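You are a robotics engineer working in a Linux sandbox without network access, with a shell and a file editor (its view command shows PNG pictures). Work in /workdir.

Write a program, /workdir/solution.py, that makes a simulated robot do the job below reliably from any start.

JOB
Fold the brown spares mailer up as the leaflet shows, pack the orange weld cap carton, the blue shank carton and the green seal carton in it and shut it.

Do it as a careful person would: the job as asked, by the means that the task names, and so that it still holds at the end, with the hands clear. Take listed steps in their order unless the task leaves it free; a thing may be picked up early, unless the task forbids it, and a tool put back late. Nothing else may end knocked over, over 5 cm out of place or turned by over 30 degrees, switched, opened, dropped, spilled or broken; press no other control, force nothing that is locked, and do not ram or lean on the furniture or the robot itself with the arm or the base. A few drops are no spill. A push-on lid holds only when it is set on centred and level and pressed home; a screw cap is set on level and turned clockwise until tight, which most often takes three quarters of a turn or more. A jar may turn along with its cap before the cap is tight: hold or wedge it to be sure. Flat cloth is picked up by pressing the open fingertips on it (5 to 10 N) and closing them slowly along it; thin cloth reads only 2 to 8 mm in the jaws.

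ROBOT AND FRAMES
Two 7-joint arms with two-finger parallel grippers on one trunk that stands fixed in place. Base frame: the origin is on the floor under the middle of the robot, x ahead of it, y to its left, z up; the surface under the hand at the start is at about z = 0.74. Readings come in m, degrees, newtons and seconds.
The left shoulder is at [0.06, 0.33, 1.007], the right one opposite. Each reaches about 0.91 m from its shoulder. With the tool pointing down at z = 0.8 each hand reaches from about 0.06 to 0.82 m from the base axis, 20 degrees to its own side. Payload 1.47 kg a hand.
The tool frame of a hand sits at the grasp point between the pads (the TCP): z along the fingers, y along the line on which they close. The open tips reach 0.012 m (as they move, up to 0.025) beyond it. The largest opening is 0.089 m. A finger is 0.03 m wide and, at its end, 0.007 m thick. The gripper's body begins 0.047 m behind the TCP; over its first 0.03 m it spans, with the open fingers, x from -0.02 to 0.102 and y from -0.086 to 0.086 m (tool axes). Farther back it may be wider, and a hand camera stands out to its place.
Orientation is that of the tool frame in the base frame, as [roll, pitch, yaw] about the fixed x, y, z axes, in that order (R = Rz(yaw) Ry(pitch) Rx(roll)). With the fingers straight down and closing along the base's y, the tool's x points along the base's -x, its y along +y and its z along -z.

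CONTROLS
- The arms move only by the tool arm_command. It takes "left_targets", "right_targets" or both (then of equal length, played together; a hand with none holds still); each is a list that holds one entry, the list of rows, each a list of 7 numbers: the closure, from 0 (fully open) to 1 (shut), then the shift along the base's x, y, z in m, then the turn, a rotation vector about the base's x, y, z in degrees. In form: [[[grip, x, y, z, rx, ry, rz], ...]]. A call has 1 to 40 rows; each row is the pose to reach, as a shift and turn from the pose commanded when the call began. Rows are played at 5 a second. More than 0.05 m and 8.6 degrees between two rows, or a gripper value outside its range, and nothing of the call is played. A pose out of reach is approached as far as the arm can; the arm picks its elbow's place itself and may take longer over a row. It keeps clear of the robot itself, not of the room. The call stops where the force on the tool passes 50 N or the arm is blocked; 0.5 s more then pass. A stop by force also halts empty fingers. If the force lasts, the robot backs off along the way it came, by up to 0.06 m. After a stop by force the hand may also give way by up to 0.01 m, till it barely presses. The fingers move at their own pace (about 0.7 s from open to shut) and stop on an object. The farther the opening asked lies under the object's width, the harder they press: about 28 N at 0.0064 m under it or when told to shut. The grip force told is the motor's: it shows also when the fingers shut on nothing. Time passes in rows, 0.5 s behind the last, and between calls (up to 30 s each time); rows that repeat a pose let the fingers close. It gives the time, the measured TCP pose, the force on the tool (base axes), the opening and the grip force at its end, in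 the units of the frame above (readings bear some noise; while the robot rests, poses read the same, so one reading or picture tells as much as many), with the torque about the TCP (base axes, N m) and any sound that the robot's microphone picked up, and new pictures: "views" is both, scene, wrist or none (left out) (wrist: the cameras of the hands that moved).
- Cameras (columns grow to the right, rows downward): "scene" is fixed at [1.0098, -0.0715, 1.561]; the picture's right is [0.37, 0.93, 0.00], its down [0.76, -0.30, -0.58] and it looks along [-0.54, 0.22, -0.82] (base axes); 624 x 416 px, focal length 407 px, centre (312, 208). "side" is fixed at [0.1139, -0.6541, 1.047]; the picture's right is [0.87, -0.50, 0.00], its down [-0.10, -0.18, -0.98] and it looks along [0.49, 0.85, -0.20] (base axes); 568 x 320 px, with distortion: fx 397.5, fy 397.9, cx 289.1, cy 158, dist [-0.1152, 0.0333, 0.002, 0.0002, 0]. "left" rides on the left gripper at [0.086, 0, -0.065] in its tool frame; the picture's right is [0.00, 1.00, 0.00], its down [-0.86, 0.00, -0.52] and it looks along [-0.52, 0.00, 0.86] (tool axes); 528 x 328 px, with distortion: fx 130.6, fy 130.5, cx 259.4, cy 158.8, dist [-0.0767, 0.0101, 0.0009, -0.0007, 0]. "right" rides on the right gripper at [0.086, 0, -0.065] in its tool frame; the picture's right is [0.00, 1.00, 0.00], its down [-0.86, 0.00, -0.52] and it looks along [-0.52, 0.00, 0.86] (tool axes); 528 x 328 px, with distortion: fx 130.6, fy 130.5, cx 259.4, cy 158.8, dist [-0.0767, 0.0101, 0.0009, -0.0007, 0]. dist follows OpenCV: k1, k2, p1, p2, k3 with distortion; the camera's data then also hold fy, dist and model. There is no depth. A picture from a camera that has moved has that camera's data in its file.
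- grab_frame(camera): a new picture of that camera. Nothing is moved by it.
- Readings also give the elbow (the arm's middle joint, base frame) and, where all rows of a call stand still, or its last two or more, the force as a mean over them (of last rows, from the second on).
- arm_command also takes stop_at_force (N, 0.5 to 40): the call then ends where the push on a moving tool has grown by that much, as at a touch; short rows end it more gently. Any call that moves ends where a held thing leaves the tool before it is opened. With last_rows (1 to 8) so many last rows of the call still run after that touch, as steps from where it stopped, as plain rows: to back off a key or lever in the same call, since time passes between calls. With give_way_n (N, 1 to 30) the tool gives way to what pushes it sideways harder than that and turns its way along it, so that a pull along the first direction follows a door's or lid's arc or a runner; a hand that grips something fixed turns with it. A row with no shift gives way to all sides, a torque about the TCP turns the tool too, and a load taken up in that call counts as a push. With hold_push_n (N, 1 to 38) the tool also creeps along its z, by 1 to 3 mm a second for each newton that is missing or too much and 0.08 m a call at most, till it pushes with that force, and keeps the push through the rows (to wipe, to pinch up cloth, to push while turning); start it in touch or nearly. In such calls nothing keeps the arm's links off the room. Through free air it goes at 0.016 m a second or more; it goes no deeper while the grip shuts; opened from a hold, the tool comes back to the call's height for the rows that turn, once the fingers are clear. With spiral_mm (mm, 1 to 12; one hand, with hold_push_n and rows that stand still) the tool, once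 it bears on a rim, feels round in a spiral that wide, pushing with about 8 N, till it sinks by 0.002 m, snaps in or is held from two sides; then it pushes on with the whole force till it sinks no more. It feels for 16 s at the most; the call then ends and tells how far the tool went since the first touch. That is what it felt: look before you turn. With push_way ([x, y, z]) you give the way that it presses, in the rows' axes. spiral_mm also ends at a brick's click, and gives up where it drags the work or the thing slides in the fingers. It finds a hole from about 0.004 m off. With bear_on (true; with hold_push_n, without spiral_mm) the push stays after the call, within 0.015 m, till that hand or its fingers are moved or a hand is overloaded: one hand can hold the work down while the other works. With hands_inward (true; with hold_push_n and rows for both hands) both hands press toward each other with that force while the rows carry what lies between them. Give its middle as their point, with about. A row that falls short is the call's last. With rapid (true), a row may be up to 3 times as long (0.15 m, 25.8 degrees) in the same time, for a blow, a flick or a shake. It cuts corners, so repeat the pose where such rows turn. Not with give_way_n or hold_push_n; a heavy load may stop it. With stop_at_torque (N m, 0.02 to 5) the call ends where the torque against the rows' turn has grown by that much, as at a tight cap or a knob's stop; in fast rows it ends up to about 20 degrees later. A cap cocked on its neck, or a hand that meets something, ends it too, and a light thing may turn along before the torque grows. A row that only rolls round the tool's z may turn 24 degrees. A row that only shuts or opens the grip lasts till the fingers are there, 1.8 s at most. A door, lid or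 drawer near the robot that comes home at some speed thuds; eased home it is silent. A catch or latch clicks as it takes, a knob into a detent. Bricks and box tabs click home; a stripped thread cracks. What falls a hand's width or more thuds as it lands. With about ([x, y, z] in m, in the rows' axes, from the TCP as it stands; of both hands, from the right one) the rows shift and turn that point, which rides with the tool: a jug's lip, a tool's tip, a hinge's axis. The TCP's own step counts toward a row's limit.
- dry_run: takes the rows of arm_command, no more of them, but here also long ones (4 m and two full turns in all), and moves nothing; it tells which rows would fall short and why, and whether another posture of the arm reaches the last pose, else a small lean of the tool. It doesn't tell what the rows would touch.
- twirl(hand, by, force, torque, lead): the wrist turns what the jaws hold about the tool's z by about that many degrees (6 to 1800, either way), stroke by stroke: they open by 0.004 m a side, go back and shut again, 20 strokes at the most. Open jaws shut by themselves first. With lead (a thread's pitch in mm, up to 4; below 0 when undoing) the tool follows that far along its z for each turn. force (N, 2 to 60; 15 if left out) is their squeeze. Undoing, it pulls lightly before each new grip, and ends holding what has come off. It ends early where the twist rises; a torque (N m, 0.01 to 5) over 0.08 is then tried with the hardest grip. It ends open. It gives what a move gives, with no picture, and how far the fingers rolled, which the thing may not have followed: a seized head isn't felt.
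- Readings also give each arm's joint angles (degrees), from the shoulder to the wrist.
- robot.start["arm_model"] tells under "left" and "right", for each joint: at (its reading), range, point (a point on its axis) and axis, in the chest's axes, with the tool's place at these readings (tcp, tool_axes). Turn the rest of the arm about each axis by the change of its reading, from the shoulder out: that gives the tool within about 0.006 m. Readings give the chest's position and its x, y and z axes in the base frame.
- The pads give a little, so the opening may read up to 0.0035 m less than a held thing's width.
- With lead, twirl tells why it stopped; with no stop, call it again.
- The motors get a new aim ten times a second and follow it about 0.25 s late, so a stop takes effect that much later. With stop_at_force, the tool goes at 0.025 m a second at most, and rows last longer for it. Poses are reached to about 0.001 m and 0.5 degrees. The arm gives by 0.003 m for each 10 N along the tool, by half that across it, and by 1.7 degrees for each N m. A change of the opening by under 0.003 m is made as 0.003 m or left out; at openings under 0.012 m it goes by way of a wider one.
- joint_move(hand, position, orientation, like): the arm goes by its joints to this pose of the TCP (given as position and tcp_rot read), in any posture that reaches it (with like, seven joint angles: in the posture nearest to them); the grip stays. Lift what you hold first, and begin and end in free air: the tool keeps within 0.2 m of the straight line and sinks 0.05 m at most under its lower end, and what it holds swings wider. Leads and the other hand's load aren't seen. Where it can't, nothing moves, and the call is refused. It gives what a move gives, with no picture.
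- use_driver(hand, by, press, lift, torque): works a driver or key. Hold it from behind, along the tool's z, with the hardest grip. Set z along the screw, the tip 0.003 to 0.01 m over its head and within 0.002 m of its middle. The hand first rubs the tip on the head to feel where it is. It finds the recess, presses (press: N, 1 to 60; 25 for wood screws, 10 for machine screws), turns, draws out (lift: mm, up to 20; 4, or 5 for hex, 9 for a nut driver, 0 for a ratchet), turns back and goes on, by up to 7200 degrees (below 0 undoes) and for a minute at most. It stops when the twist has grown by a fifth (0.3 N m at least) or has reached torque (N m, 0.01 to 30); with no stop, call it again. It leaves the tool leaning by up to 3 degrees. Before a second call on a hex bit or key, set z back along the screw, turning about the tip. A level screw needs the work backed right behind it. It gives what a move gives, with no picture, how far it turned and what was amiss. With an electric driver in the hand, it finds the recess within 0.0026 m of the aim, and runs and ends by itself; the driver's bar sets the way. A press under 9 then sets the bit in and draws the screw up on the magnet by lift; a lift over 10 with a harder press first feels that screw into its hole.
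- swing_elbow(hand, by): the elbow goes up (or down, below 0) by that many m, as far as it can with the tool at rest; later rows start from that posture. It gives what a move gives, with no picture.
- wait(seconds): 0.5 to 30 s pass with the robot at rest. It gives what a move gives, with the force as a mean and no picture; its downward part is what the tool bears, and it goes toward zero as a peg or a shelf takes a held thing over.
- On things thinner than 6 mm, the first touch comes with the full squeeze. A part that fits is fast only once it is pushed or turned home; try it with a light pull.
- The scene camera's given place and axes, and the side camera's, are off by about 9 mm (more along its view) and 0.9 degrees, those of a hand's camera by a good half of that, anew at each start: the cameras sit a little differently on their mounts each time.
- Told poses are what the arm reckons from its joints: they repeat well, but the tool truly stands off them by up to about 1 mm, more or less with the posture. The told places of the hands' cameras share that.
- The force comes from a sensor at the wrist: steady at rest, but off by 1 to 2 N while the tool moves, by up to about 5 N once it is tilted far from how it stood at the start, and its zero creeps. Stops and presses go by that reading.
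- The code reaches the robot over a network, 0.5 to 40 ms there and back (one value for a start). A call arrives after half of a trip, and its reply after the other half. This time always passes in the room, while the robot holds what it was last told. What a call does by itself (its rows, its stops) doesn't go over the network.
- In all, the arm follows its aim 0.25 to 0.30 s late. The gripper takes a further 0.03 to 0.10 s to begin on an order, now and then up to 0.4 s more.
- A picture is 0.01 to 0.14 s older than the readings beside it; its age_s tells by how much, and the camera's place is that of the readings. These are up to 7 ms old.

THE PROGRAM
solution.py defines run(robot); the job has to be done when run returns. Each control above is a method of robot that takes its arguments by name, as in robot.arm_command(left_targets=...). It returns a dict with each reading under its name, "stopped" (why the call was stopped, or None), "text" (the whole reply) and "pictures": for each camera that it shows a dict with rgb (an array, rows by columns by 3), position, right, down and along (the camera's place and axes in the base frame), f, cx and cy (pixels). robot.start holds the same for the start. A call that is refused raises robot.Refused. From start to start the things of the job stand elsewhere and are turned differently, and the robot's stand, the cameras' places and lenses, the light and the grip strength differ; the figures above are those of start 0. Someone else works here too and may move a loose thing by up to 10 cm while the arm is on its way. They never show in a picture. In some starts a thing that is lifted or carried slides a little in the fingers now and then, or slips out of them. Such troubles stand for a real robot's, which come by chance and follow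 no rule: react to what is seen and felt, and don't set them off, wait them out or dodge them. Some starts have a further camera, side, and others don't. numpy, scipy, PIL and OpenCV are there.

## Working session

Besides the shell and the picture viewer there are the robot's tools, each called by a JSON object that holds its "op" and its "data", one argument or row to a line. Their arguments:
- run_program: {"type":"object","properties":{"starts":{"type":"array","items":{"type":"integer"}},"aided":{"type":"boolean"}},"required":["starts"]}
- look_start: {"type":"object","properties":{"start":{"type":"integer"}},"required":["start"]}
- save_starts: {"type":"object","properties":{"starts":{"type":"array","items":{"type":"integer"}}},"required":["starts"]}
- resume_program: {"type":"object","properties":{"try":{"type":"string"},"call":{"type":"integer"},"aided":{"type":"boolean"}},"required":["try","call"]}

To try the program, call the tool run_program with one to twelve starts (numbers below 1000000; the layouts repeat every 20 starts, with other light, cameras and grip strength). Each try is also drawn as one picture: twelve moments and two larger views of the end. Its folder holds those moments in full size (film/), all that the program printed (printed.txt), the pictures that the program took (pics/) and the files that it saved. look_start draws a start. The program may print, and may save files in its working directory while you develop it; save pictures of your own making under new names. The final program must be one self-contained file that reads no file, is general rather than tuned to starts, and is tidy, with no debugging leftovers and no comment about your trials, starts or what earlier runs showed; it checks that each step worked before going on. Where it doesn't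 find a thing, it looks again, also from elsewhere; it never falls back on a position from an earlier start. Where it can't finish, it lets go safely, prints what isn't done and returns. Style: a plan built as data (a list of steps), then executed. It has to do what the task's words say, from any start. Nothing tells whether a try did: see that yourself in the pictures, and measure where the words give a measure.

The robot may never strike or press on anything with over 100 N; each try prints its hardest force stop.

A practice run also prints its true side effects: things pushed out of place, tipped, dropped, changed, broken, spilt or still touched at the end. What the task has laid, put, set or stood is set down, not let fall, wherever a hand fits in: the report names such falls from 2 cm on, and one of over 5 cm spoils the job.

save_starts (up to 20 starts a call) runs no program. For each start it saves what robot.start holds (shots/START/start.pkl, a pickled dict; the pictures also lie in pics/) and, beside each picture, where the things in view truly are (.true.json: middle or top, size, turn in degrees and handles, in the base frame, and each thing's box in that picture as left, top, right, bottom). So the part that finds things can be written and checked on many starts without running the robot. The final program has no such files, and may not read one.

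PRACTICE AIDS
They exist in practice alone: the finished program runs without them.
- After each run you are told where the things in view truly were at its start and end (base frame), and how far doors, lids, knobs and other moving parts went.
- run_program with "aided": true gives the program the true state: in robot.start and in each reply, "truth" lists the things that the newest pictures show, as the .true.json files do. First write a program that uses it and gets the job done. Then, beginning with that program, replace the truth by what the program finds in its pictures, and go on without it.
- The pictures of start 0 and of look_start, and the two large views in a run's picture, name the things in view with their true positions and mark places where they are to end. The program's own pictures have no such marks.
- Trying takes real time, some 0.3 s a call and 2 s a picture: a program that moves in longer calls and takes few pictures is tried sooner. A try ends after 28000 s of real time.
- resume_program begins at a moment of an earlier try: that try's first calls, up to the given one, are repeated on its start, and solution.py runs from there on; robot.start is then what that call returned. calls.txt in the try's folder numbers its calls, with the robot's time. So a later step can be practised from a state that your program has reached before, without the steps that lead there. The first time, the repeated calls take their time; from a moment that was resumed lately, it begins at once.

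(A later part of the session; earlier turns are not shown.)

```bash
cd /workdir && sed -n 1,420p solution.py
```

```text
"""Folds the spares mailer as its leaflet shows, packs the three cartons in it and shuts it.

PLAN, at the end of the file, lists the steps with the crease angles that each has to leave behind.
The hands' cameras find the things and check each step against a model of the blank.
"""
import re
from collections import namedtuple
from contextlib import suppress
from itertools import product

import cv2
import numpy as np
from scipy.optimize import least_squares
from scipy.spatial.transform import Rotation

HANDS = ('left', 'right')
OPEN = 88.8
TABLE_TOP = 740.
SHOULDER = np.array([330, 60])
TO_BASE = np.array([[0., 1, 0], [-1, 0, 0], [0, 0, 1]])


class Trouble(Exception):
    """A step did not work."""


def cos_sin(degrees):
    return np.array([np.cos(np.radians(degrees)), np.sin(np.radians(degrees))])


def turned(points, degrees):
    c, s = cos_sin(degrees)
    return np.asarray(points, float) @ np.array([[c, s], [-s, c]])


def wrap(degrees, period=360):
    return (degrees + period / 2) % period - period / 2


def attitude(cam, lean):
    """Tool axes: fingers down, camera toward azimuth cam, body leaning by the vector lean."""
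    tilt = Rotation.from_rotvec([-lean[1], lean[0], 0], degrees=True)
    return (tilt * Rotation.from_euler('z', cam, degrees=True)).as_matrix() * [1, -1, -1]


def tip_reach(width):
    """How far the finger tips stand beyond the TCP at this opening."""
    return np.sqrt(55 ** 2 - (width / 2 - 9) ** 2) - 29.9


def pose(x, y, z, cam, lean=(0, 0), width=0):
    """A hand's pose: the point midway between its tips, its attitude and its opening."""
    return np.array([x, y, z, cam, *lean, width], float)


def standing(x, y, z, cam, lean=(0, 0), width=0):
    """The pose whose lowest tip corner is at height z."""
    up = np.abs(attitude(cam, lean)[2])
    return pose(x, y, z + 15 * up[0] + (width / 2 + 7) * up[1], cam, lean, width)


def shifted(p, x=0, y=0, z=0, width=None):
    q = p + [x, y, z, 0, 0, 0, 0]
    q[6] = p[6] if width is None else width
    return q


def drawn_back(p, distance, width=None):
    """The pose from which the fingers come to p along their own length."""
    return shifted(p, *attitude(p[3], p[4:6])[:, 2] * -distance, width)


def mirrored(p, side):
    """A pose written for the right side of the box, on the side +1 (right) or -1 (left)."""
    return p if side > 0 else p * [-1, 1, 1, -1, -1, 1, 1] + [0, 0, 0, 180, 0, 0, 0]


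def placed(p, frame):
    """A pose given in a frame (x, y, yaw), in the table's frame."""
    return np.array([*(turned(p[:2], frame[2]) + frame[:2]), p[2], p[3] + frame[2],
                     *turned(p[4:6], frame[2]), p[6]])


def inverse(frame):
    return np.array([*-turned(frame[:2], -frame[2]), -frame[2]])


def bearing_and_roll(hand, p):
    """The angles of the arm's first and last joint with the elbow up and the hand upright at p."""
    side = 1 if hand == 'right' else -1
    bearing = np.degrees(np.arctan2(SHOULDER[0] - side * p[0], p[1] - SHOULDER[1]))
    return bearing, bearing + (90 - p[3]) * side


def untwisted(hand, p):
    """The pose, turned about the vertical as far as is needed to keep the wrist well within its range."""
    roll = bearing_and_roll(hand, p)[1]
    turn = (roll - np.clip(roll, -150, 150)) * (1 if hand == 'right' else -1)
    return np.r_[p[:3], p[3] + turn, turned(p[4:6], turn), p[6]]


class Arms:
    """Moves the hands through poses in the table's frame: mm, x to the right, y ahead, z from the top."""

    def __init__(self, robot):
        self.robot = robot
        self.reply = robot.start
        self.top = TABLE_TOP
        self.clicks = 0
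        self.aim = {h: self.measured(h, 270 if h == 'right' else -90) for h in HANDS}

    def tcp(self, p):
        axes = TO_BASE @ attitude(p[3], p[4:6])
        return (TO_BASE @ p[:3] + [0, 0, self.top] - axes[:, 2] * tip_reach(p[6])) / 1000, axes

    def width(self, hand):
        return self.reply[hand + '_grip_width'] * 1000

    def force(self, hand):
        return TO_BASE.T @ self.reply.get(hand + '_mean force', self.reply[hand + '_ft_force'])

    def measured(self, hand, cam=None, width=None):
        cam = self.aim[hand][3] if cam is None else cam
        width = self.width(hand) if width is None else width
        axes = TO_BASE.T @ Rotation.from_euler('xyz', self.reply[hand + '_tcp_rot'], degrees=True).as_matrix()
        tip = TO_BASE.T @ self.reply[hand + '_position'] * 1000 + axes[:, 2] * tip_reach(width)
        out = np.hypot(*axes[:2, 2])
        lean = -axes[:2, 2] * np.degrees(np.arctan2(out, -axes[2, 2])) / max(out, 1e-9)
        flat = attitude(0, lean).T @ axes[:, 0]
        return pose(*tip - [0, 0, self.top], cam + wrap(np.degrees(np.arctan2(-flat[1], flat[0])) - cam), lean, width)

    def take_stock(self):
        """In free air: where a hand is not at the pose that it was sent to, goes on from where it is."""
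        for hand in HANDS:
            seen = self.measured(hand, width=self.aim[hand][6])
            if np.abs(seen - self.aim[hand]).max() > 2.5:
                self.aim[hand] = seen

    def rows(self, paths, speed, hold):
        count = max(map(len, paths.values()))
        paths = {h: np.array([self.aim[h], *p, *[p[-1]] * (count - len(p))]) for h, p in paths.items()}
        rows = {h: [] for h in paths}
        for i in range(count):
            steps = [p[i + 1] - p[i] for p in paths.values()]
            n = max(max(np.linalg.norm(d[:3]) * 5 / speed, (abs(d[3]) + np.hypot(*d[4:6])) / 8) for d in steps)
            for h, p in paths.items():
                rows[h] += list(np.linspace(p[i], p[i + 1], max(1, int(np.ceil(n))) + 1)[1:])
        return {h: r + r[-1:] * hold for h, r in rows.items()}

    def command(self, hand, rows):
        start, start_axes = self.tcp(self.aim[hand])
        out = []
        for p in rows:
            point, axes = self.tcp(p)
            turn = Rotation.from_matrix(axes @ start_axes.T).as_rotvec(degrees=True)
            out.append([float(np.clip(1 - p[6] / OPEN, 0, 1)), *(point - start).tolist(), *turn.tolist()])
        return [out]

    def move(self, paths, speed=200, hold=0, feel=None):
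        """Plays the hands' paths together. With feel (N), ends at a touch and tells whether there was one."""
        rows = self.rows(paths, speed, hold)
        resting = {h: self.aim[h] for h in HANDS if h not in rows}
        options = {} if feel is None else {'stop_at_force': feel}
        while True:
            batch = {h: r[:40] for h, r in rows.items()}
            done = len(next(iter(batch.values())))
            self.reply = self.robot.arm_command(
                **{h + '_targets': self.command(h, r) for h, r in batch.items()}, **options)
            self.clicks += str(self.reply.get('heard')).count('click')
            stopped = self.reply['stopped']
            if stopped or 'short by' in self.reply['text']:
                self.aim = {h: self.measured(h, batch[h][done // 2][3] if h in batch else None,
                                             self.aim[h][6] if feel or h not in batch else None) for h in HANDS}
                if stopped and feel:
                    return True
                if not stopped or 'held thing' not in stopped:
                    raise Trouble(stopped or 'a pose is out of reach')
                done = max(1, int(re.search(r'row (\d+)', stopped).group(1)) - 1)
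                rows.update({h: [p] * len(next(iter(rows.values()))) for h, p in resting.items()})
            else:
                self.aim.update({h: r[-1] for h, r in batch.items()})
            rows = {h: r[done:] for h, r in rows.items()}
            if not next(iter(rows.values())):
                return False

    def swing(self, hand, p):
        """Goes by the joints to a pose in free air, with the elbow up and the wrist untwisted."""
        bearing, roll = bearing_and_roll(hand, p)
        point, axes = self.tcp(shifted(p, width=self.aim[hand][6]))
        self.reply = self.robot.joint_move(
            hand=hand, position=point.tolist(), like=[float(bearing), 0, 0, 115, 0, 70, float(wrap(roll))],
            orientation=Rotation.from_matrix(axes).as_euler('xyz', degrees=True).tolist())
        self.aim[hand] = shifted(p, width=self.aim[hand][6])


CARD = 2.5
HINGE_Z = 1.4
BASE_X, BASE_Y = 93.3, 54.1
WALL = 50.5
EAR_X = 90.
LID_Y, TUCK_Y = 105.1, 209.7
WING_X = 82.


def make_panels():
    """The flat blank in its own frame (mm; y toward the lid): for each panel its parent, crease and outline."""
    def strip(half, y0, y1):
        return [(-half, y0), (half, y0), (half, y1), (-half, y1)]

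    panels = {
        'base': (None, (0, 0), (1, 0), strip(BASE_X, -BASE_Y, BASE_Y)),
        'front': ('base', (0, -BASE_Y), (0, -1), strip(EAR_X, -BASE_Y - WALL, -BASE_Y)),
        'back': ('base', (0, BASE_Y), (0, 1), strip(EAR_X, BASE_Y, LID_Y)),
        'lid': ('back', (0, LID_Y), (0, 1), strip(WING_X, LID_Y, TUCK_Y)),
        'tuck': ('lid', (0, TUCK_Y), (0, 1), [(-79, TUCK_Y), (79, TUCK_Y), (79, 234), (73, 248), (59, 254),
                                              (-59, 254), (-73, 248), (-79, 234)]),
    }
    ear = np.array([(90, 56.5), (140.5, 56.5), (140.5, 85), (115, 101.5), (90, 103)])
    for side in (1, -1):
        for name, parent, outline in (
                ('front ear', 'front', ear * [1, -1]), ('back ear', 'back', ear),
                ('wing', 'lid', [(WING_X, 108), (96, 113), (108, 127), (124, 152), (124, 188), (WING_X, 202)]),
                ('outer', 'base', [(BASE_X, -54), (144.4, -54), (144.4, 54), (BASE_X, 54)]),
                ('top', ('outer', side), [(144.4, -51), (151.2, -51), (151.2, 51), (144.4, 51)]),
                ('inner', ('top', side), [(151.2, -51), (200, -48), (200, 48), (151.2, 51)])):
            outline = np.multiply(outline, [side, 1])
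            panels[name, side] = parent, outline[0], (side, 0), outline
    return panels


PANELS = make_panels()


def panel_places(angles):
    """Each panel's turn and shift from its flat place, for the given angles of the creases."""
    places = {None: (np.eye(3), np.zeros(3))}
    for name, (parent, crease, out, _) in PANELS.items():
        axes, shift = places[parent]
        fold = cv2.Rodrigues(np.radians(angles.get(name, 0.)) * np.array([out[1], -out[0], 0.]))[0]
        pivot = np.array([*crease, HINGE_Z])
        places[name] = axes @ fold, shift + axes @ (pivot - fold @ pivot)
    return places


MOUNT_SPREAD = np.array([4, 4, 6, .5, .5, .5])
CARTONS = {'blue': (105, 28, 26), 'green': (48, 38, 20), 'orange': (56, 38, 26)}
LOOSE = ['front', 'back', 'lid', 'tuck'] + [(name, side) for name in ('wing', 'front ear', 'back ear') for side in (1, -1)]
CORNERS = np.array([(x, y, z) for x in (-.5, .5) for y in (-.5, .5) for z in (0, 1)])
BODY_SLOPE = .66
AROUND = cos_sin(np.arange(0, 360, 10))


class View:
    """A hand camera's picture, white-balanced on the table, with the camera's place in the table's frame."""

    def __init__(self, hand, picture, top):
        self.hand = hand
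        self.place = TO_BASE.T @ picture['position'] * 1000 - [0, 0, top]
        self.axes = TO_BASE.T @ np.array([picture[k] for k in ('right', 'down', 'along')]).T
        self.focal = np.array([picture['f'], picture.get('fy', picture['f'])])
        self.centre = np.array([picture['cx'], picture['cy']])
        self.distortion = np.array(picture.get('dist', np.zeros(5)), float)
        rgb = picture['rgb'].astype(np.float32) + 3
        upper = rgb[:len(rgb) * 2 // 3].reshape(-1, 3)
        pale = upper[(upper.min(1) > .72 * upper.max(1)) & (upper.max(1) > 90)]
        self.rgb = rgb / (np.median(pale, 0) if len(pale) else np.float32(180))
        red, green, blue = cv2.split(cv2.GaussianBlur(self.rgb, (3, 3), .6))
        level = (red + green + blue) / 3 + .15
        rosy, sunny = (red - green) / level, (green - blue) / level
        self.dark = self.rgb.max(2) < .3
        self.dark[int(self.centre[1] + BODY_SLOPE * self.focal[1]):] = True
        self.brown = (rosy + sunny > .17) & (sunny > .7 * rosy) & (sunny < 2.2 * rosy)
        warm = rosy - .8 * sunny
        redder = (rosy - 1.2 * sunny > .055) | (warm > .07 + (np.median(warm[self.brown]) if self.brown.sum() > 1500 else .02))
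        deeper = (red > .6) & (rosy + sunny > .5) & (rosy > .5 * sunny)
        self.colours = {'orange': (red - green > .09) & (sunny > -.02) & (redder | deeper),
                        'green': (rosy < -.07) & (sunny > -.02), 'blue': (sunny < -.17) & (rosy < 0)}
        self.evidence = np.where(self.dark, 0, np.where(self.brown, 1, -1)).astype(np.float32)
        self.card = self.rgb[..., 0] - self.rgb[..., 2]

    def patches(self, colour):
        """The pixels of each patch of this colour."""
        mask = cv2.filter2D(np.uint8(self.colours[colour]), -1, np.ones((3, 3))) * self.colours[colour] > 2
        count, labels, stats, _ = cv2.connectedComponentsWithStats(cv2.dilate(np.uint8(mask), np.ones((5, 5))))
        return [np.argwhere((labels == i) & mask)[:, ::-1] for i in range(1, count) if 90 < stats[i, 4] < 20000]

    def ground(self, pixel, mount, z):
        """Where a pixel's ray meets the height z, and the size of a pixel there."""
        place, axes = self.frame(mount)
        flat = cv2.undistortPoints(np.array([[(pixel - self.centre) / self.focal]]), np.eye(3), self.distortion)
        ray = axes @ [*flat[0, 0], 1]
        depth = (z - place[2]) / min(ray[2], -.01)
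        return (place + depth * ray)[:2], depth / self.focal[0]

    def frame(self, mount):
        return self.place + self.axes @ mount[:3], self.axes @ cv2.Rodrigues(np.radians(mount[3:]))[0]

    def project(self, points, mount):
        place, axes = self.frame(mount)
        local = (points - place) @ axes
        x, y = np.moveaxis(np.clip(local[..., :2] / np.maximum(local[..., 2:], 1), -4, 4), -1, 0)
        k1, k2, p1, p2, k3 = self.distortion
        r = x * x + y * y
        radial = 1 + r * (k1 + r * (k2 + r * k3))
        return np.stack([x * radial + 2 * p1 * x * y + p2 * (r + 2 * x * x),
                         y * radial + 2 * p2 * x * y + p1 * (r + 2 * y * y)], -1) * self.focal + self.centre


def sample(image, pixels):
    """The image at a grid of pixel places; 0 outside it."""
    return cv2.remap(image.astype(np.float32), pixels.astype(np.float32), None, cv2.INTER_LINEAR)


def rim(outline, step):
    corners = np.array(outline, float)
    return np.vstack([np.linspace(a, b, int(np.ceil(np.hypot(*b - a) / step)), endpoint=False)
                      for a, b in zip(corners, np.roll(corners, -1, 0))])


RIMS = {name: rim(panel[3], 5) for name, panel in PANELS.items()}
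RIM_ENDS = np.cumsum([len(r) for r in RIMS.values()])


def card_rims(box, angles):
    """The rims of all panels in the table's frame, and the panels' normals there."""
    places = panel_places(angles)
    yaw = cv2.Rodrigues(np.radians([0., 0., box[2]]))[0]
    points = [np.c_[r, np.full(len(r), HINGE_Z)] @ places[n][0].T + places[n][1] for n, r in RIMS.items()]
    normals = [np.tile(places[n][0][:, 2], (len(r), 1)) for n, r in RIMS.items()]
    return np.vstack(points) @ yaw.T + [box[0], box[1], 0], np.vstack(normals) @ yaw.T


def silhouette(view, faces, zoom):
    mask = np.zeros(np.multiply(view.dark.shape, zoom), np.uint8)
    for pixels in faces:
        for outline in np.split(np.int32(((pixels + .5) * zoom - .5) * 16), RIM_ENDS[:-1]):
            cv2.fillPoly(mask, [outline], 1, shift=4)
    return mask


def outline_matches(view, mount, box, angles, reach):
    """For rim points on the card's silhouette: their index, face, outward normal and the edge seen near them."""
    points, normals = card_rims(box, angles)
    faces = [view.project(points + face * CARD / 2 * normals, mount) for face in (-1, 1)]
    mask = silhouette(view, faces, 4)
    along = np.vstack([np.roll(p, -1, 0) - np.roll(p, 1, 0) for p in np.split(faces[0], RIM_ENDS[:-1])])
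    out = along[:, ::-1] * [1, -1] / (np.hypot(*along.T)[:, None] + 1e-9)
    index, out = np.tile(np.arange(len(points)), 2), np.vstack([out, -out])
    face = np.where(np.sum((faces[1] - faces[0])[index] * out, 1) > 0, 1, -1)
    pixels = np.where(face[:, None] > 0, faces[1][index], faces[0][index])
    beyond = pixels[:, None] + out[:, None] * np.array([.6, 2, 4])[:, None]
    keep = (sample(mask, (beyond + .5) * 4 - .5).max(1) < .5) & (np.abs(pixels / view.dark.shape[::-1] - .5).max(1) < .48)
    if not keep.any():
        return index[keep], face[keep], out[keep], pixels[keep], 0
    index, face, out, pixels = index[keep], face[keep], out[keep], pixels[keep]
    offsets = np.arange(-reach - 2, reach + 2.1, .5)
    lines = pixels[:, None] + out[:, None] * offsets[:, None]
    card, evidence = sample(view.card, lines), sample(view.evidence, lines)
    drop = (card[:, :-8] - card[:, 8:]) * (evidence[:, :-8] > .5) * (evidence[:, 8:] < -.5)
    best = np.argmax(drop * (1 - .3 * np.abs(offsets[4:-4]) / reach), 1)
    step = np.take_along_axis(card, best[:, None] + np.arange(9), 1)
    share = (step - step[:, -1:]) / np.maximum(step[:, :1] - step[:, -1:], 1e-3)
    seen = pixels + out * (offsets[best] + (np.clip(share, 0, 1).sum(1) - .5) / 2)[:, None]
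    good = drop[np.arange(len(best)), best] > .08
    return index[good], face[good], out[good], seen[good], int(np.sum(evidence[:, len(offsets) // 2] != 0))


class Sight:
    """What is known of the mailer (its frame and its creases' angles) and of the cameras' mounts."""

    def __init__(self):
        self.mounts = {hand: np.zeros(6) for hand in HANDS}
        self.box = np.array([0., 500, 0])
        self.angles = {}

    def holds(self, point, margin):
        """Whether the box is folded up and this point lies within it, or no more than margin outside."""
        inward = np.abs(turned(point[:2] - self.box[:2], -self.box[2])) < [BASE_X + margin, BASE_Y + margin]
        return bool(self.angles.get('back', 0) > 60 and inward.all())

    def overlap(self, views, box, angles):
        """How much more brown than other colours the card would cover in this state."""
        points = card_rims(box, angles)[0]
        return sum(np.sum(v.evidence * silhouette(v, [v.project(points, self.mounts[v.hand])], 1)) for v in views)

    def search(self, views, reach, turn):
        """Tries frames round the last known one and keeps that in which the card covers the most brown."""
        points = card_rims(np.zeros(3), self.angles)[0]
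        points = np.vstack([(.85 * p + .15 * p.mean(0))[::7] for p in np.split(points, RIM_ENDS[:-1])])
        for step, yaw_step in ((20, 9), (5, 3)):
            shifts = np.arange(-reach, reach + 1, step)
            spots = np.stack(np.meshgrid(shifts, shifts, 0), -1).reshape(-1, 1, 3) + [*self.box[:2], 0]
            frames = []
            for yaw in self.box[2] + np.arange(-turn, turn + 1, yaw_step):
                places = spots + np.c_[turned(points[:, :2], yaw), points[:, 2]]
                score = sum(sample(v.evidence, v.project(places, self.mounts[v.hand])).sum(1) for v in views)
                frames.append(np.array([*spots[np.argmax(score), 0, :2], wrap(yaw)]))
            self.box = max(frames, key=lambda frame: self.overlap(views, frame, self.angles))
            reach, turn = step, yaw_step

    def scan(self, views, crease, reach):
        """Tries other angles of a crease; of those that look alike, keeps the nearest to the expected one."""
        expected = self.angles.get(crease, 0)
        angles = np.unique(np.clip(expected + np.arange(-reach, reach + 1., 4), -40, 130))
        scores = np.array([self.overlap(views, self.box, {**self.angles, crease: a}) for a in angles])
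        self.angles[crease] = angles[np.argmax(scores - np.abs(angles - expected))]

    def measure(self, views, before, expected):
        """Finds the frame and the creases' angles, of which some may have changed. Returns the share that fits."""
        guesses = [{**before, **{c: before.get(c, 0) + part * (a - before.get(c, 0)) for c, a in expected.items()}}
                   for part in (1, .5, 0)]
        loose = LOOSE if guesses[0] else []
        for reach, turn in ((0, 0), (120, 36)):
            self.angles = guesses[0]
            self.search(views, reach, turn)
            for _ in range(2):
                self.angles = dict(max(guesses, key=lambda g: self.overlap(views, self.box, g) + 30 * (g is guesses[0])))
                for crease in [*expected, *loose]:
                    self.scan(views, crease, 132 if crease in expected else 32)
                share = self.fit(views, loose)
```

```bash
cd /workdir && sed -n 420,840p solution.py
```

```text
                share = self.fit(views, loose)
            if share > .65:
                break
        return share

    def on_table(self, view, image, spots):
        return sample(image, view.project(np.dstack([spots, np.zeros(spots.shape[:2])]), self.mounts[view.hand]))

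    def table_edge(self, views, outward, depths, across):
        """How far in the direction outward the pale table top ends."""
        spots = depths[:, None, None] * np.array(outward) + across[:, None] * np.abs(outward[::-1])
        drop = np.zeros(len(depths))
        for view in views:
            pale = self.on_table(view, np.where(view.brown, np.nan, view.rgb.min(2)), spots)
            step = pale[:-8] - pale[8:]
            drop[4:-4] += np.nansum(np.clip(step, 0, .6) * (pale[8:] > 0) * (pale[8:] < .5), 1)
        peak = np.clip(drop - .6 * drop.max(), 0, None) * (np.abs(depths - depths[np.argmax(drop)]) < 8)
        return float(peak @ depths / peak.sum()) if drop.max() > 5 else None

    def find_carton(self, views, name, bounds):
        """The carton of this colour whose outline fits best: its frame, and its length, width and height as it lies.

        Of one in the box, the foot may be hidden."""
        def misses(x, size, hidden, view, reaches):
            corners = np.c_[turned(CORNERS[:, :2] * size[:2], x[2]) + x[:2], np.maximum(CORNERS[:, 2], hidden) * size[2] + floor]
            return (view.project(corners, self.mounts[view.hand]) @ AROUND).max(0) - reaches

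        length, width, height = CARTONS[name]
        lyings = list(zip((0, .5, .5), np.array([(length, width, height), (length, height, width), (width, height, length)])))
        found = []
        for view in views:
            for pixels in view.patches(name):
                middle, scale = view.ground(pixels.mean(0), self.mounts[view.hand], height / 2)
                if not (np.all(middle > bounds[0]) and np.all(middle < bounds[1])
                        and .5 * width < np.ptp(pixels, axis=0).max() * scale < 2 * length):
                    continue
                reaches = (pixels @ AROUND).max(0) + .3
                inside = self.holds(middle, 15)
                floor = CARD if inside else 1
                for (doubt, size), hidden, yaw in product(lyings, (0, .5, 1) if inside else (0,), (0, 60, 120)):
                    fit = least_squares(misses, [*middle, yaw], args=(size, hidden, view, reaches), max_nfev=20)
                    found.append((np.sqrt(np.mean(fit.fun ** 2) + .3) * scale + doubt * (1 + 2 * hidden), fit.x, size))
        return min(found, key=lambda f: f[0]) if found else None

    def fit(self, views, creases=(), calibrate=False, reaches=(8, 5, 3, 2, 2)):
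        """Fits the frame, these creases and, if asked, the mounts to the card's edges. Returns the share that fits."""
        def unpack(x):
            mounts = dict(zip(HANDS, x[-12:].reshape(2, 6))) if calibrate else self.mounts
            return x[:3], {**self.angles, **dict(zip(creases, x[3:]))}, mounts

        def misses(x):
            box, angles, mounts = unpack(x)
            points, normals = card_rims(box, angles)
            return np.concatenate([
                np.sum(out * (v.project(points[i] + face[:, None] * CARD / 2 * normals[i], mounts[v.hand]) - seen), 1)
                for v, (i, face, out, seen, _) in zip(views, matches)])

        x = np.array([*self.box, *[self.angles.get(c, 0.) for c in creases]], float)
        prior, spread = x.copy(), np.array([100, 100, 30, *[3] * len(creases)], float)
        if calibrate:
            x = np.r_[x, self.mounts['left'], self.mounts['right']]
            prior, spread = np.r_[prior, np.zeros(12)], np.r_[spread, MOUNT_SPREAD, MOUNT_SPREAD]
        for reach in reaches:
            box, angles, mounts = unpack(x)
            matches = [outline_matches(v, mounts[v.hand], box, angles, reach) for v in views]
            miss = misses(x)
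            slopes = np.array([(misses(x + step) - miss) / .1 for step in np.eye(len(x)) * .1]).T
            change = np.zeros(len(x))
            for _ in range(6):
                weighted = slopes.T / (1 + ((miss + slopes @ change) / (reach / 4)) ** 2)
                change = -np.linalg.solve(weighted @ slopes + np.diag(spread ** -2), weighted @ miss + (x - prior) / spread ** 2)
            x = x + change
        self.box, self.angles, self.mounts = unpack(x)
        return np.sum(np.abs(misses(x)) < 1) / max(60, sum(m[-1] for m in matches))


DWELL = 30
HOOK_X = 55.
STAND_Y = 160.


def pushing(angle, length, lean, depth, near=7, far=-7):
    """Where the tips stand (outward, up; from the hinge) when a finger holds a panel at angle by its free edge.

    The hand leans outward by lean. The finger's two faces are near and far ahead of the hand's middle,
    and it reaches depth past the edge."""
    along, normal = cos_sin(angle), cos_sin(angle - 90)
    shank, ahead = cos_sin(90 - lean), cos_sin(180 - lean)
    tip = length * along + CARD / 2 * normal - depth * (shank if angle < 90 - lean else along)
    return tip + normal * max(0, (near - far) * normal @ ahead) - near * ahead + [0, HINGE_Z]


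def girth(cam, lean, direction):
    """How far the shut finger tips stand out from their middle in a direction."""
    return np.abs(direction @ attitude(cam, lean)[:2, :2]) @ [15, 7]


def astride(x, z, width):
    """The pose with a finger on either side of the right wall."""
    return pose(x, -8, z, 270, (0, -5), width)


class Folder:
    """The hands' work on the card, written in the mailer's own frame."""

    def __init__(self, robot):
        self.robot, self.arms, self.sight = robot, Arms(robot), Sight()
        self.edge = None

    @property
    def cramped(self):
        """Whether only a steep finger fits between the table's edge and the robot's stand."""
        return self.edge < STAND_Y + 62

    def go(self, speed=200, hold=0, feel=None, side=1, **paths):
        """Moves hands in the box's frame. For side -1, paths and hands are mirrored."""
        paths = {h if side > 0 else HANDS[h == 'left']:
                 [placed(mirrored(p, side), self.sight.box) for p in np.atleast_2d(path)] for h, path in paths.items()}
        return self.arms.move(paths, speed, hold, feel)

    def aim(self, hand, side=1):
        return mirrored(placed(self.arms.aim[hand if side > 0 else HANDS[hand == 'left']], inverse(self.sight.box)), side)

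    def rise(self, hand, z, side=1):
        p = self.aim(hand, side)
        return shifted(p, z=max(0, z - p[2]))

    def stand_by(self, left, right, side=1):
        """Brings the hands to either side of the box, with their cameras toward these azimuths."""
        for hand in HANDS:
            if abs(self.arms.reply[hand + '_joint angles'][2]) > 60:
                p = self.arms.aim[hand]
                high = pose(-270 if hand == 'left' else 270, self.sight.box[1], 260, p[3], width=p[6])
                self.arms.move({hand: [shifted(p, z=max(0, 110 - p[2])), shifted(high, z=-130), high]})
                self.arms.swing(hand, high)
        self.go(side=side, **{h: [self.rise(h, 110, side), pose(x, 0, 110, self.aim(h, side)[3], width=self.aim(h, side)[6]),
                                  pose(x, 0, 110, cam)] for h, x, cam in (('left', -250, left), ('right', 250, right))})
        self.arms.take_stock()

    def hold_down(self, p, side=1):
        """Presses the left hand (mirrored: the right) on the card with its tips."""
        self.go(left=shifted(p, z=25), side=side)
        inward = placed(mirrored(pose(-330, 60, 0, 0), side), inverse(self.sight.box))[:2] * [side, 1] - p[:2]
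        self.go(left=[shifted(p, z=4), p, shifted(p, *3.5 * inward / np.hypot(*inward), -11)], speed=40, hold=1, side=side)

    def hold_chain(self, side):
        self.hold_down(standing(-172, 0, CARD, 180, (-12, 0), 80), side)

    def bearing(self, angle, hinge, length):
        """The pose in which the nearer finger bears the free edge of the card, turned up by angle about y = hinge."""
        steep, wide = (self.cramped * np.interp(length * np.radians(angle), rise, [1, 0]) for rise in ([3, 24], [24, 42]))
        lean, width = 35 - 20 * steep, 30 + 36 * wide
        out, up = pushing(angle, length, lean, np.interp(angle, [30, 90], [16, 11]) - 3 * steep, -width / 2, -width / 2 - 7)
        return pose(HOOK_X, hinge - out + 2.5 * steep, up, 180, (0, -lean), width)

    def way_under(self):
        """The way from above to under the edge that overhangs the table."""
        steps = [(-12, 50), (-11.4, 10.6), (-6.4, 10.1), (-3, 0), (0, 0)] if self.cramped else [(-22, 50), (-18, -2), (0, -1)]
        return [shifted(self.bearing(0, -BASE_Y, WALL), y=y, z=z) for y, z in steps]

    def hook_under(self, holder):
        """The left hand holds the card down, the right gets a finger under the front wall's edge."""
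        way = self.way_under()
        self.stand_by(90, 180)
        self.go(left=shifted(holder, z=70), right=[pose(150, -60, 90, 180), way[0]])
        self.hold_down(holder)
        self.go(right=way[1:], speed=15 if self.cramped else 60)

    def crease_back(self):
        """Holds the back wall down and tips the base up by its overhanging front edge."""
        def tipped(*angles):
            return [self.bearing(a, BASE_Y, 2 * BASE_Y + WALL) for a in angles]

        holder = standing(-30, 73, CARD, 90, (0, 28), OPEN)
        self.hook_under(holder)
        self.go(right=tipped(*range(0, 17, 2)), speed=30)
        self.go(right=tipped(*range(20, 89, 4)), speed=100)
        self.go(right=tipped(*range(84, 35, -6)))
        self.go(left=[shifted(holder, z=30), pose(-30, 85, 120, 90, (0, 5), OPEN)])
        self.go(right=tipped(32, 26, 20), speed=100)
        self.go(right=tipped(*range(16, 0, -2)) + self.way_under()[-2::-1], speed=40)

    def stand_front(self):
        """Holds the base down, lifts the front wall by its edge and folds it over, so that it springs back upright."""
        def raised(*angles):
            return [self.bearing(a, -BASE_Y, WALL) for a in angles]

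        def pushed(angle, reach, depth=0):
            out, up = pushing(angle, reach, 25, depth)
            return pose(HOOK_X, -BASE_Y - out, up, 180, (0, -25))

        self.hook_under(standing(-36, 17, CARD, 90, (0, -4), OPEN))
        self.go(right=raised(*range(0, 106, 5)), speed=30)
        back = raised(85, 70, 55, 48)
        self.go(right=back + [shifted(back[-1], y=-25, z=25)])
        over = [pushed(a, WALL, 12) for a in (40, 50, 60, 75, 90, 105, 120)] + [pushed(140, 38), pushed(160, 35)]
        self.go(right=[shifted(over[0], y=-25, z=15), shifted(over[0], y=-12)], hold=2)
        self.go(right=over + [pushed(166, 35)], speed=60, hold=DWELL)
        self.go(right=over[:2:-1] + [shifted(over[3], y=-15, z=30), pose(130, -90, 130, 180)], speed=120)
        self.go(left=self.rise('left', 130))

    def stand_back(self):
        """Holds a side panel down and folds the lid and back wall over, so that they spring back upright."""
        def pushed(angle, reach):
            out, up = reach * cos_sin(angle) + CARD / 2 * cos_sin(angle - 90)
            far = np.interp(reach, [60, 176], [0, 1])
            return pose(80 * far - 40, BASE_Y + out + 7, HINGE_Z + up - (24 if angle <= 90 else 0), 0,
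                        (15 * far, 10 - 10 * far))

        self.stand_by(180, 0)
        self.hold_chain(1)
        up = [pushed(a, 200) for a in range(30, 91, 10)]
        over = [pushed(a, 176) for a in (100, 110, 122)] + [pushed(126, 110), pushed(124, 46), pushed(145, 42)]
        self.go(right=[shifted(up[0], x=120, y=12, z=60), shifted(up[0], y=12, z=60), shifted(up[0], y=12)])
        self.go(right=up + over, speed=150)
        self.go(right=pushed(168, 38), speed=40, hold=DWELL)
        self.go(right=over[::-1] + up[:-4:-1] + [shifted(up[-3], y=10, z=45), shifted(up[-3], x=170, y=10, z=45)])
        self.go(left=self.rise('left', 70), right=pose(210, 0, 70, 0))

    def square_up(self):
        """Pushes the box away from the edge by its front wall, which also sets it straight."""
        def both(y, z):
            return dict(left=pose(-68, y, z, 180, (-5, 0)), right=pose(68, y, z, 0, (5, 0)))

        self.stand_by(180, 0)
        self.go(**both(-86, 85))
        self.go(**both(-86, 14), speed=60)
        self.sight.box = np.array([self.sight.box[0], max(self.sight.box[1] + 14, 400), 0])
        self.go(**both(-69, 14), speed=50)
        self.go(**both(-86, 85))

    def fold_ears(self, side):
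        """Holds the far side panel down and folds the two ears over, keeping clear of the lid's wing."""
        def pushed(end, angle, cam, lean):
            along, normal = cos_sin(angle) * [1, -end], cos_sin(angle - 90) * [1, -end]
            spot = np.interp(angle, [0, 90], [41, 34]) * along + (girth(cam, lean, normal) + CARD / 2) * normal
            return pose(*spot + [EAR_X, end * (BASE_Y + 3)], 24, cam, lean)

        angles = range(0, 145, 12)
        back = [pushed(1, a, 8, (34, np.interp(a, [0, 110], [0, -28]))) for a in angles]
        front = [pushed(-1, a, 25, (4, -4)) for a in angles]
        self.stand_by(180, 8, side)
        self.hold_chain(side)
        for path, y in ((back, 34), (front, -38)):
            self.go(right=[shifted(path[0], x=70, y=y, z=55), shifted(path[0], x=60, y=y, z=10)], side=side)
            self.go(right=[shifted(path[0], y=y)] + path, speed=70, hold=DWELL, side=side)
            self.go(right=path[:3:-1] + [shifted(path[4], x=50, z=20), shifted(path[4], x=70, z=60)], speed=120, side=side)
        self.go(left=self.rise('left', 90, side), side=side)

    def roll_side(self, side):
        """Grips the far side, rolls a side panel over its ears and locks it."""
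        grip = pose(-EAR_X, 0, 18, -90, (0, -8))
        angles = self.sight.angles
        curled = angles.get(('outer', side), 0) > 20 and angles['top', side] + angles['inner', side] > 45
        self.stand_by(-90, 270 if curled else 200, side)
        self.go(left=shifted(grip, z=60, width=34), side=side)
        self.go(left=shifted(grip, width=34), speed=50, side=side)
        self.go(left=grip, hold=3, side=side)
        self.go(left=shifted(grip, z=-10), speed=20, hold=2, side=side)
        (self.close_side if curled else self.raise_side)(grip, side)
        self.ease_holder(side)
        self.go(right=[astride(78, 45, 36), astride(78, 22, 36)], speed=40, hold=10, side=side)
        self.ease_holder(side)
        self.lock_side(side)
        self.go(left=shifted(self.aim('left', side), width=34), hold=2, side=side)
        self.go(left=self.rise('left', 80, side), side=side)

    def ease_holder(self, side):
        """Leaves only a light press on the far side: more would tip the front and back walls into the way."""
        rise = np.clip((self.arms.force(HANDS[side < 0])[2] - 1.5) / 1.9, -2, 12)
        self.go(left=shifted(self.aim('left', side), z=rise), speed=20, hold=1, side=side)

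    def raise_side(self, grip, side):
        """Lifts the box to get a finger under the flat side panel, and folds that up and over."""
        def pushed(hinge, length, angle, lean, cam):
            half = girth(cam, (0, 0), [1, 0])
            out, up = np.add(hinge, pushing(angle, length, lean, 14, half, -half))
            return pose(out, -8, up, cam, (lean, 0))

        start = pushed((BASE_X, 0), 106.7, 18, 38, 200)
        self.go(right=shifted(start, x=35, z=70), side=side)
        self.go(left=shifted(grip, z=10) + [0, 0, 0, 0, -6, 0, 0], right=shifted(start, x=35), speed=50, side=side)
        self.go(right=start, speed=80, side=side)
        self.go(left=shifted(grip, z=-6), speed=50, side=side)
        self.go(right=[pushed((BASE_X, 0), 106.7, a, np.interp(a, [40, 85], [38, 5]), np.interp(a, [55, 95], [200, 270]))
                       for a in range(20, 96, 5)], speed=90, side=side)
        self.go(right=shifted(self.aim('right', side), x=20, width=40), speed=25, hold=1, side=side)
        self.go(right=[shifted(pushed((BASE_X - 3, 53), 50, a, 0, 270), x=20, width=40) for a in range(105, 166, 15)],
                speed=70, side=side)

    def close_side(self, grip, side):
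        """Pushes a side panel that has sprung half open upright with one finger, while the other reaches over it."""
        def pushed(angle, width):
            out, up = pushing(angle, 53, 25, 14, -width / 2, -width / 2 - 7)
            return pose(BASE_X + out, -8, up, 270, (25, -5), width)

        self.go(left=shifted(grip, z=-6), right=shifted(pushed(35, 80), x=15, z=70), side=side)
        self.go(right=[shifted(pushed(35, 80), x=15)] + [pushed(a, 80) for a in range(35, 91, 5)], speed=50, side=side)
        self.go(right=pushed(90, 46), speed=12, hold=1, side=side)

    def lock_side(self, side):
        """Pinches the inner wall upright, strokes it down till its tabs are in their slots, and presses it home."""
        def go(path, speed, hold=0):
            self.go(right=path, speed=speed, hold=hold, side=side)

        hand, home = HANDS[side > 0], self.arms.clicks + 2
        for _ in range(4):
            go(astride(83, 13, 26), 20)
            go([astride(89, 19, 14), astride(89.5, 22, 5)], 8, 5)
            if self.arms.width(hand) > 11.5:
                continue
            go(astride(89.5, 22, 2), 10, 2)
            for z in (10, 4, 0, -3, -6, -8):
                if self.arms.clicks < home and self.arms.force(hand)[2] < 37 and self.arms.measured(hand)[2] > 5:
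                    go(astride(89.5, z, 2), 10, 4 if z > 0 else 14)
            z = self.arms.measured(hand)[2]
            go(astride(89.5, z, 2), 20, 1)
            go([astride(89.5, z, 22), astride(89.5, z + 6, 22)], 20, 2)
            go(astride(89.5, z + 6, 16), 20, 3)
            if self.arms.reply[hand + '_grip_force'] < .8:
                break
        else:
            raise Trouble('the inner wall does not stay upright')
        go([astride(90, 66, 30), astride(89, 66, 0)], 80, 2)
        go(astride(89, 56, 0), 40)
        for z in (42, 38):
            go(astride(89, z, 0), 15, 3)
            if self.arms.force(hand)[2] > 32:
                break
        go(astride(89, 70, 0), 100)

    def fold_tuck(self, most=150):
        """Grips the lid by its left wing and folds the tuck flap over."""
        def pushed(angle):
            lean = np.interp(angle, [60, 150], [0, -28])
            out, up = pushing(90 + angle, 44, lean, 12)
            return pose(15, BASE_Y + out, TUCK_Y - BASE_Y + up, 180, (0, lean))

        grip = pose(-72, BASE_Y, 97, 180, (-50, 0))
        outside = shifted(grip, x=-70, z=58, width=44)
        path = [pushed(a) for a in np.linspace(0, most, 12)]
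        self.stand_by(180, 180)
        self.go(left=outside, right=[pose(250, 0, 240, 180), shifted(path[0], y=25, z=50)])
        self.go(left=shifted(grip, width=44), right=shifted(path[0], y=25), speed=60)
        self.go(left=grip, hold=3)
        self.go(right=path, speed=60, hold=DWELL)
        self.go(right=path[:5:-1] + [shifted(path[6], y=-10, z=60)], speed=100)
        self.go(left=shifted(grip, width=44), hold=2)
        self.go(left=outside, right=pose(250, 0, 220, 180), speed=120)

    def fold_wing(self, side, most=163):
        """Grips the front wall and folds a wing over, low down and under the tuck flap."""
        def pushed(angle):
            along, normal = cos_sin(-angle), cos_sin(90 - angle)
            cam, lean = -15, (np.interp(angle, [0, 100], [28, 45]), np.interp(angle, [20, 130], [12, -20]))
            spot = 28 * along + (girth(cam, lean, normal) + CARD / 2) * normal
            return pose(*spot + [WING_X, BASE_Y], 87, cam, lean)

        grip = pose(-50, -BASE_Y, 30, 180, (-18, -8))
        path = [pushed(a) for a in np.linspace(0, most, 12)]
        self.stand_by(180, -15, side)
        self.go(left=shifted(grip, x=-10, y=-5, z=40, width=26), right=[shifted(path[0], x=90, y=20), shifted(path[0], x=45, y=20)], side=side)
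        self.go(left=shifted(grip, width=26), right=shifted(path[0], y=20), speed=50, side=side)
        self.go(left=grip, hold=3, side=side)
        self.go(right=path[:5], speed=60, side=side)
        self.go(right=path[5:], speed=60, hold=DWELL, side=side)
        self.go(right=path[:4:-1] + [shifted(path[5], x=70)], speed=100, side=side)
        self.go(left=shifted(grip, width=26), hold=2, side=side)
        self.go(left=shifted(grip, x=-10, y=-5, z=40, width=26), side=side)

    def shut(self):
        """One hand presses the box down. Of the other, one finger lowers the lid and one steers the tuck flap in."""
        def outside(lid, reach, tuck=0, beyond=0):
            return ([BASE_Y, LID_Y - BASE_Y + HINGE_Z] + reach * cos_sin(90 + lid)
                    + beyond * cos_sin(90 + lid + tuck) + CARD / 2 * cos_sin(lid + tuck))

        def lowering(lid, lean, width, reach=63):
            return pose(15, *outside(lid, reach) - width / 2 * cos_sin(lean), 180, (0, -lean), width)

        def steering(lid, tuck):
            span = outside(lid, 63) - outside(lid, TUCK_Y - LID_Y, tuck, 27)
            return lowering(lid, np.degrees(np.arctan2(span[1], span[0])), np.hypot(*span))

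        holder = pose(100.5, 0, 50, 0, (30, 0), 72)
        start = self.sight.angles['lid']
        swing = [lowering(a, np.interp(a, [0, 60], [-18, -4]), 84, np.interp(a, [0, 60], [82, 63]))
                 for a in range(int(np.clip(start - 10, 0, 60)), 61, 6)]
        self.stand_by(180, 0)
        self.go(left=[pose(-250, 0, 200, 180), shifted(swing[0], y=14, z=70)], right=[shifted(holder, x=50, z=40), shifted(holder, x=4, z=15)])
        self.go(left=shifted(swing[0], y=14), right=shifted(holder, z=3), speed=60)
        self.go(right=shifted(holder, x=-2, z=-9), speed=20, hold=1)
        self.go(left=swing, speed=60)
        if start < 74:
            self.go(left=[steering(60, a) for a in range(60, 113, 4)], speed=20, hold=3)
            self.go(left=[steering(a, 112) for a in (64, 68, 71)], speed=20, hold=1)
            lean, width = -self.aim('left')[5], self.aim('left')[6]
            self.go(left=[lowering(71 + i * .7, lean - i, width + 3.5 * i) for i in range(1, 12)], speed=20)
        self.go(left=[lowering(a, 3, self.aim('left')[6]) for a in (82, 86, 90, 93)], speed=20, hold=5)
        self.go(left=self.rise('left', 120), speed=60)
        self.go(right=[shifted(holder, z=5), shifted(holder, x=50, z=60)], speed=60)


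WORK_X = -20.
REACH = 705.
MIDDLE = np.array([0, 44])
SLOTS = {'blue': (0, -15), 'green': (35, 25), 'orange': (-33, 25)}


def middle(frame):
    """The point about which the flat blank turns in the least room."""
    return frame[:2] + turned(MIDDLE, frame[2])


def footprint(frame, size):
    return turned(rim(CORNERS[[0, 2, 6, 4], :2] * size[:2], 12), frame[2]) + frame[:2]


def gap(points, others):
    return np.linalg.norm(points[:, None] - others, axis=2).min(initial=1000)
```

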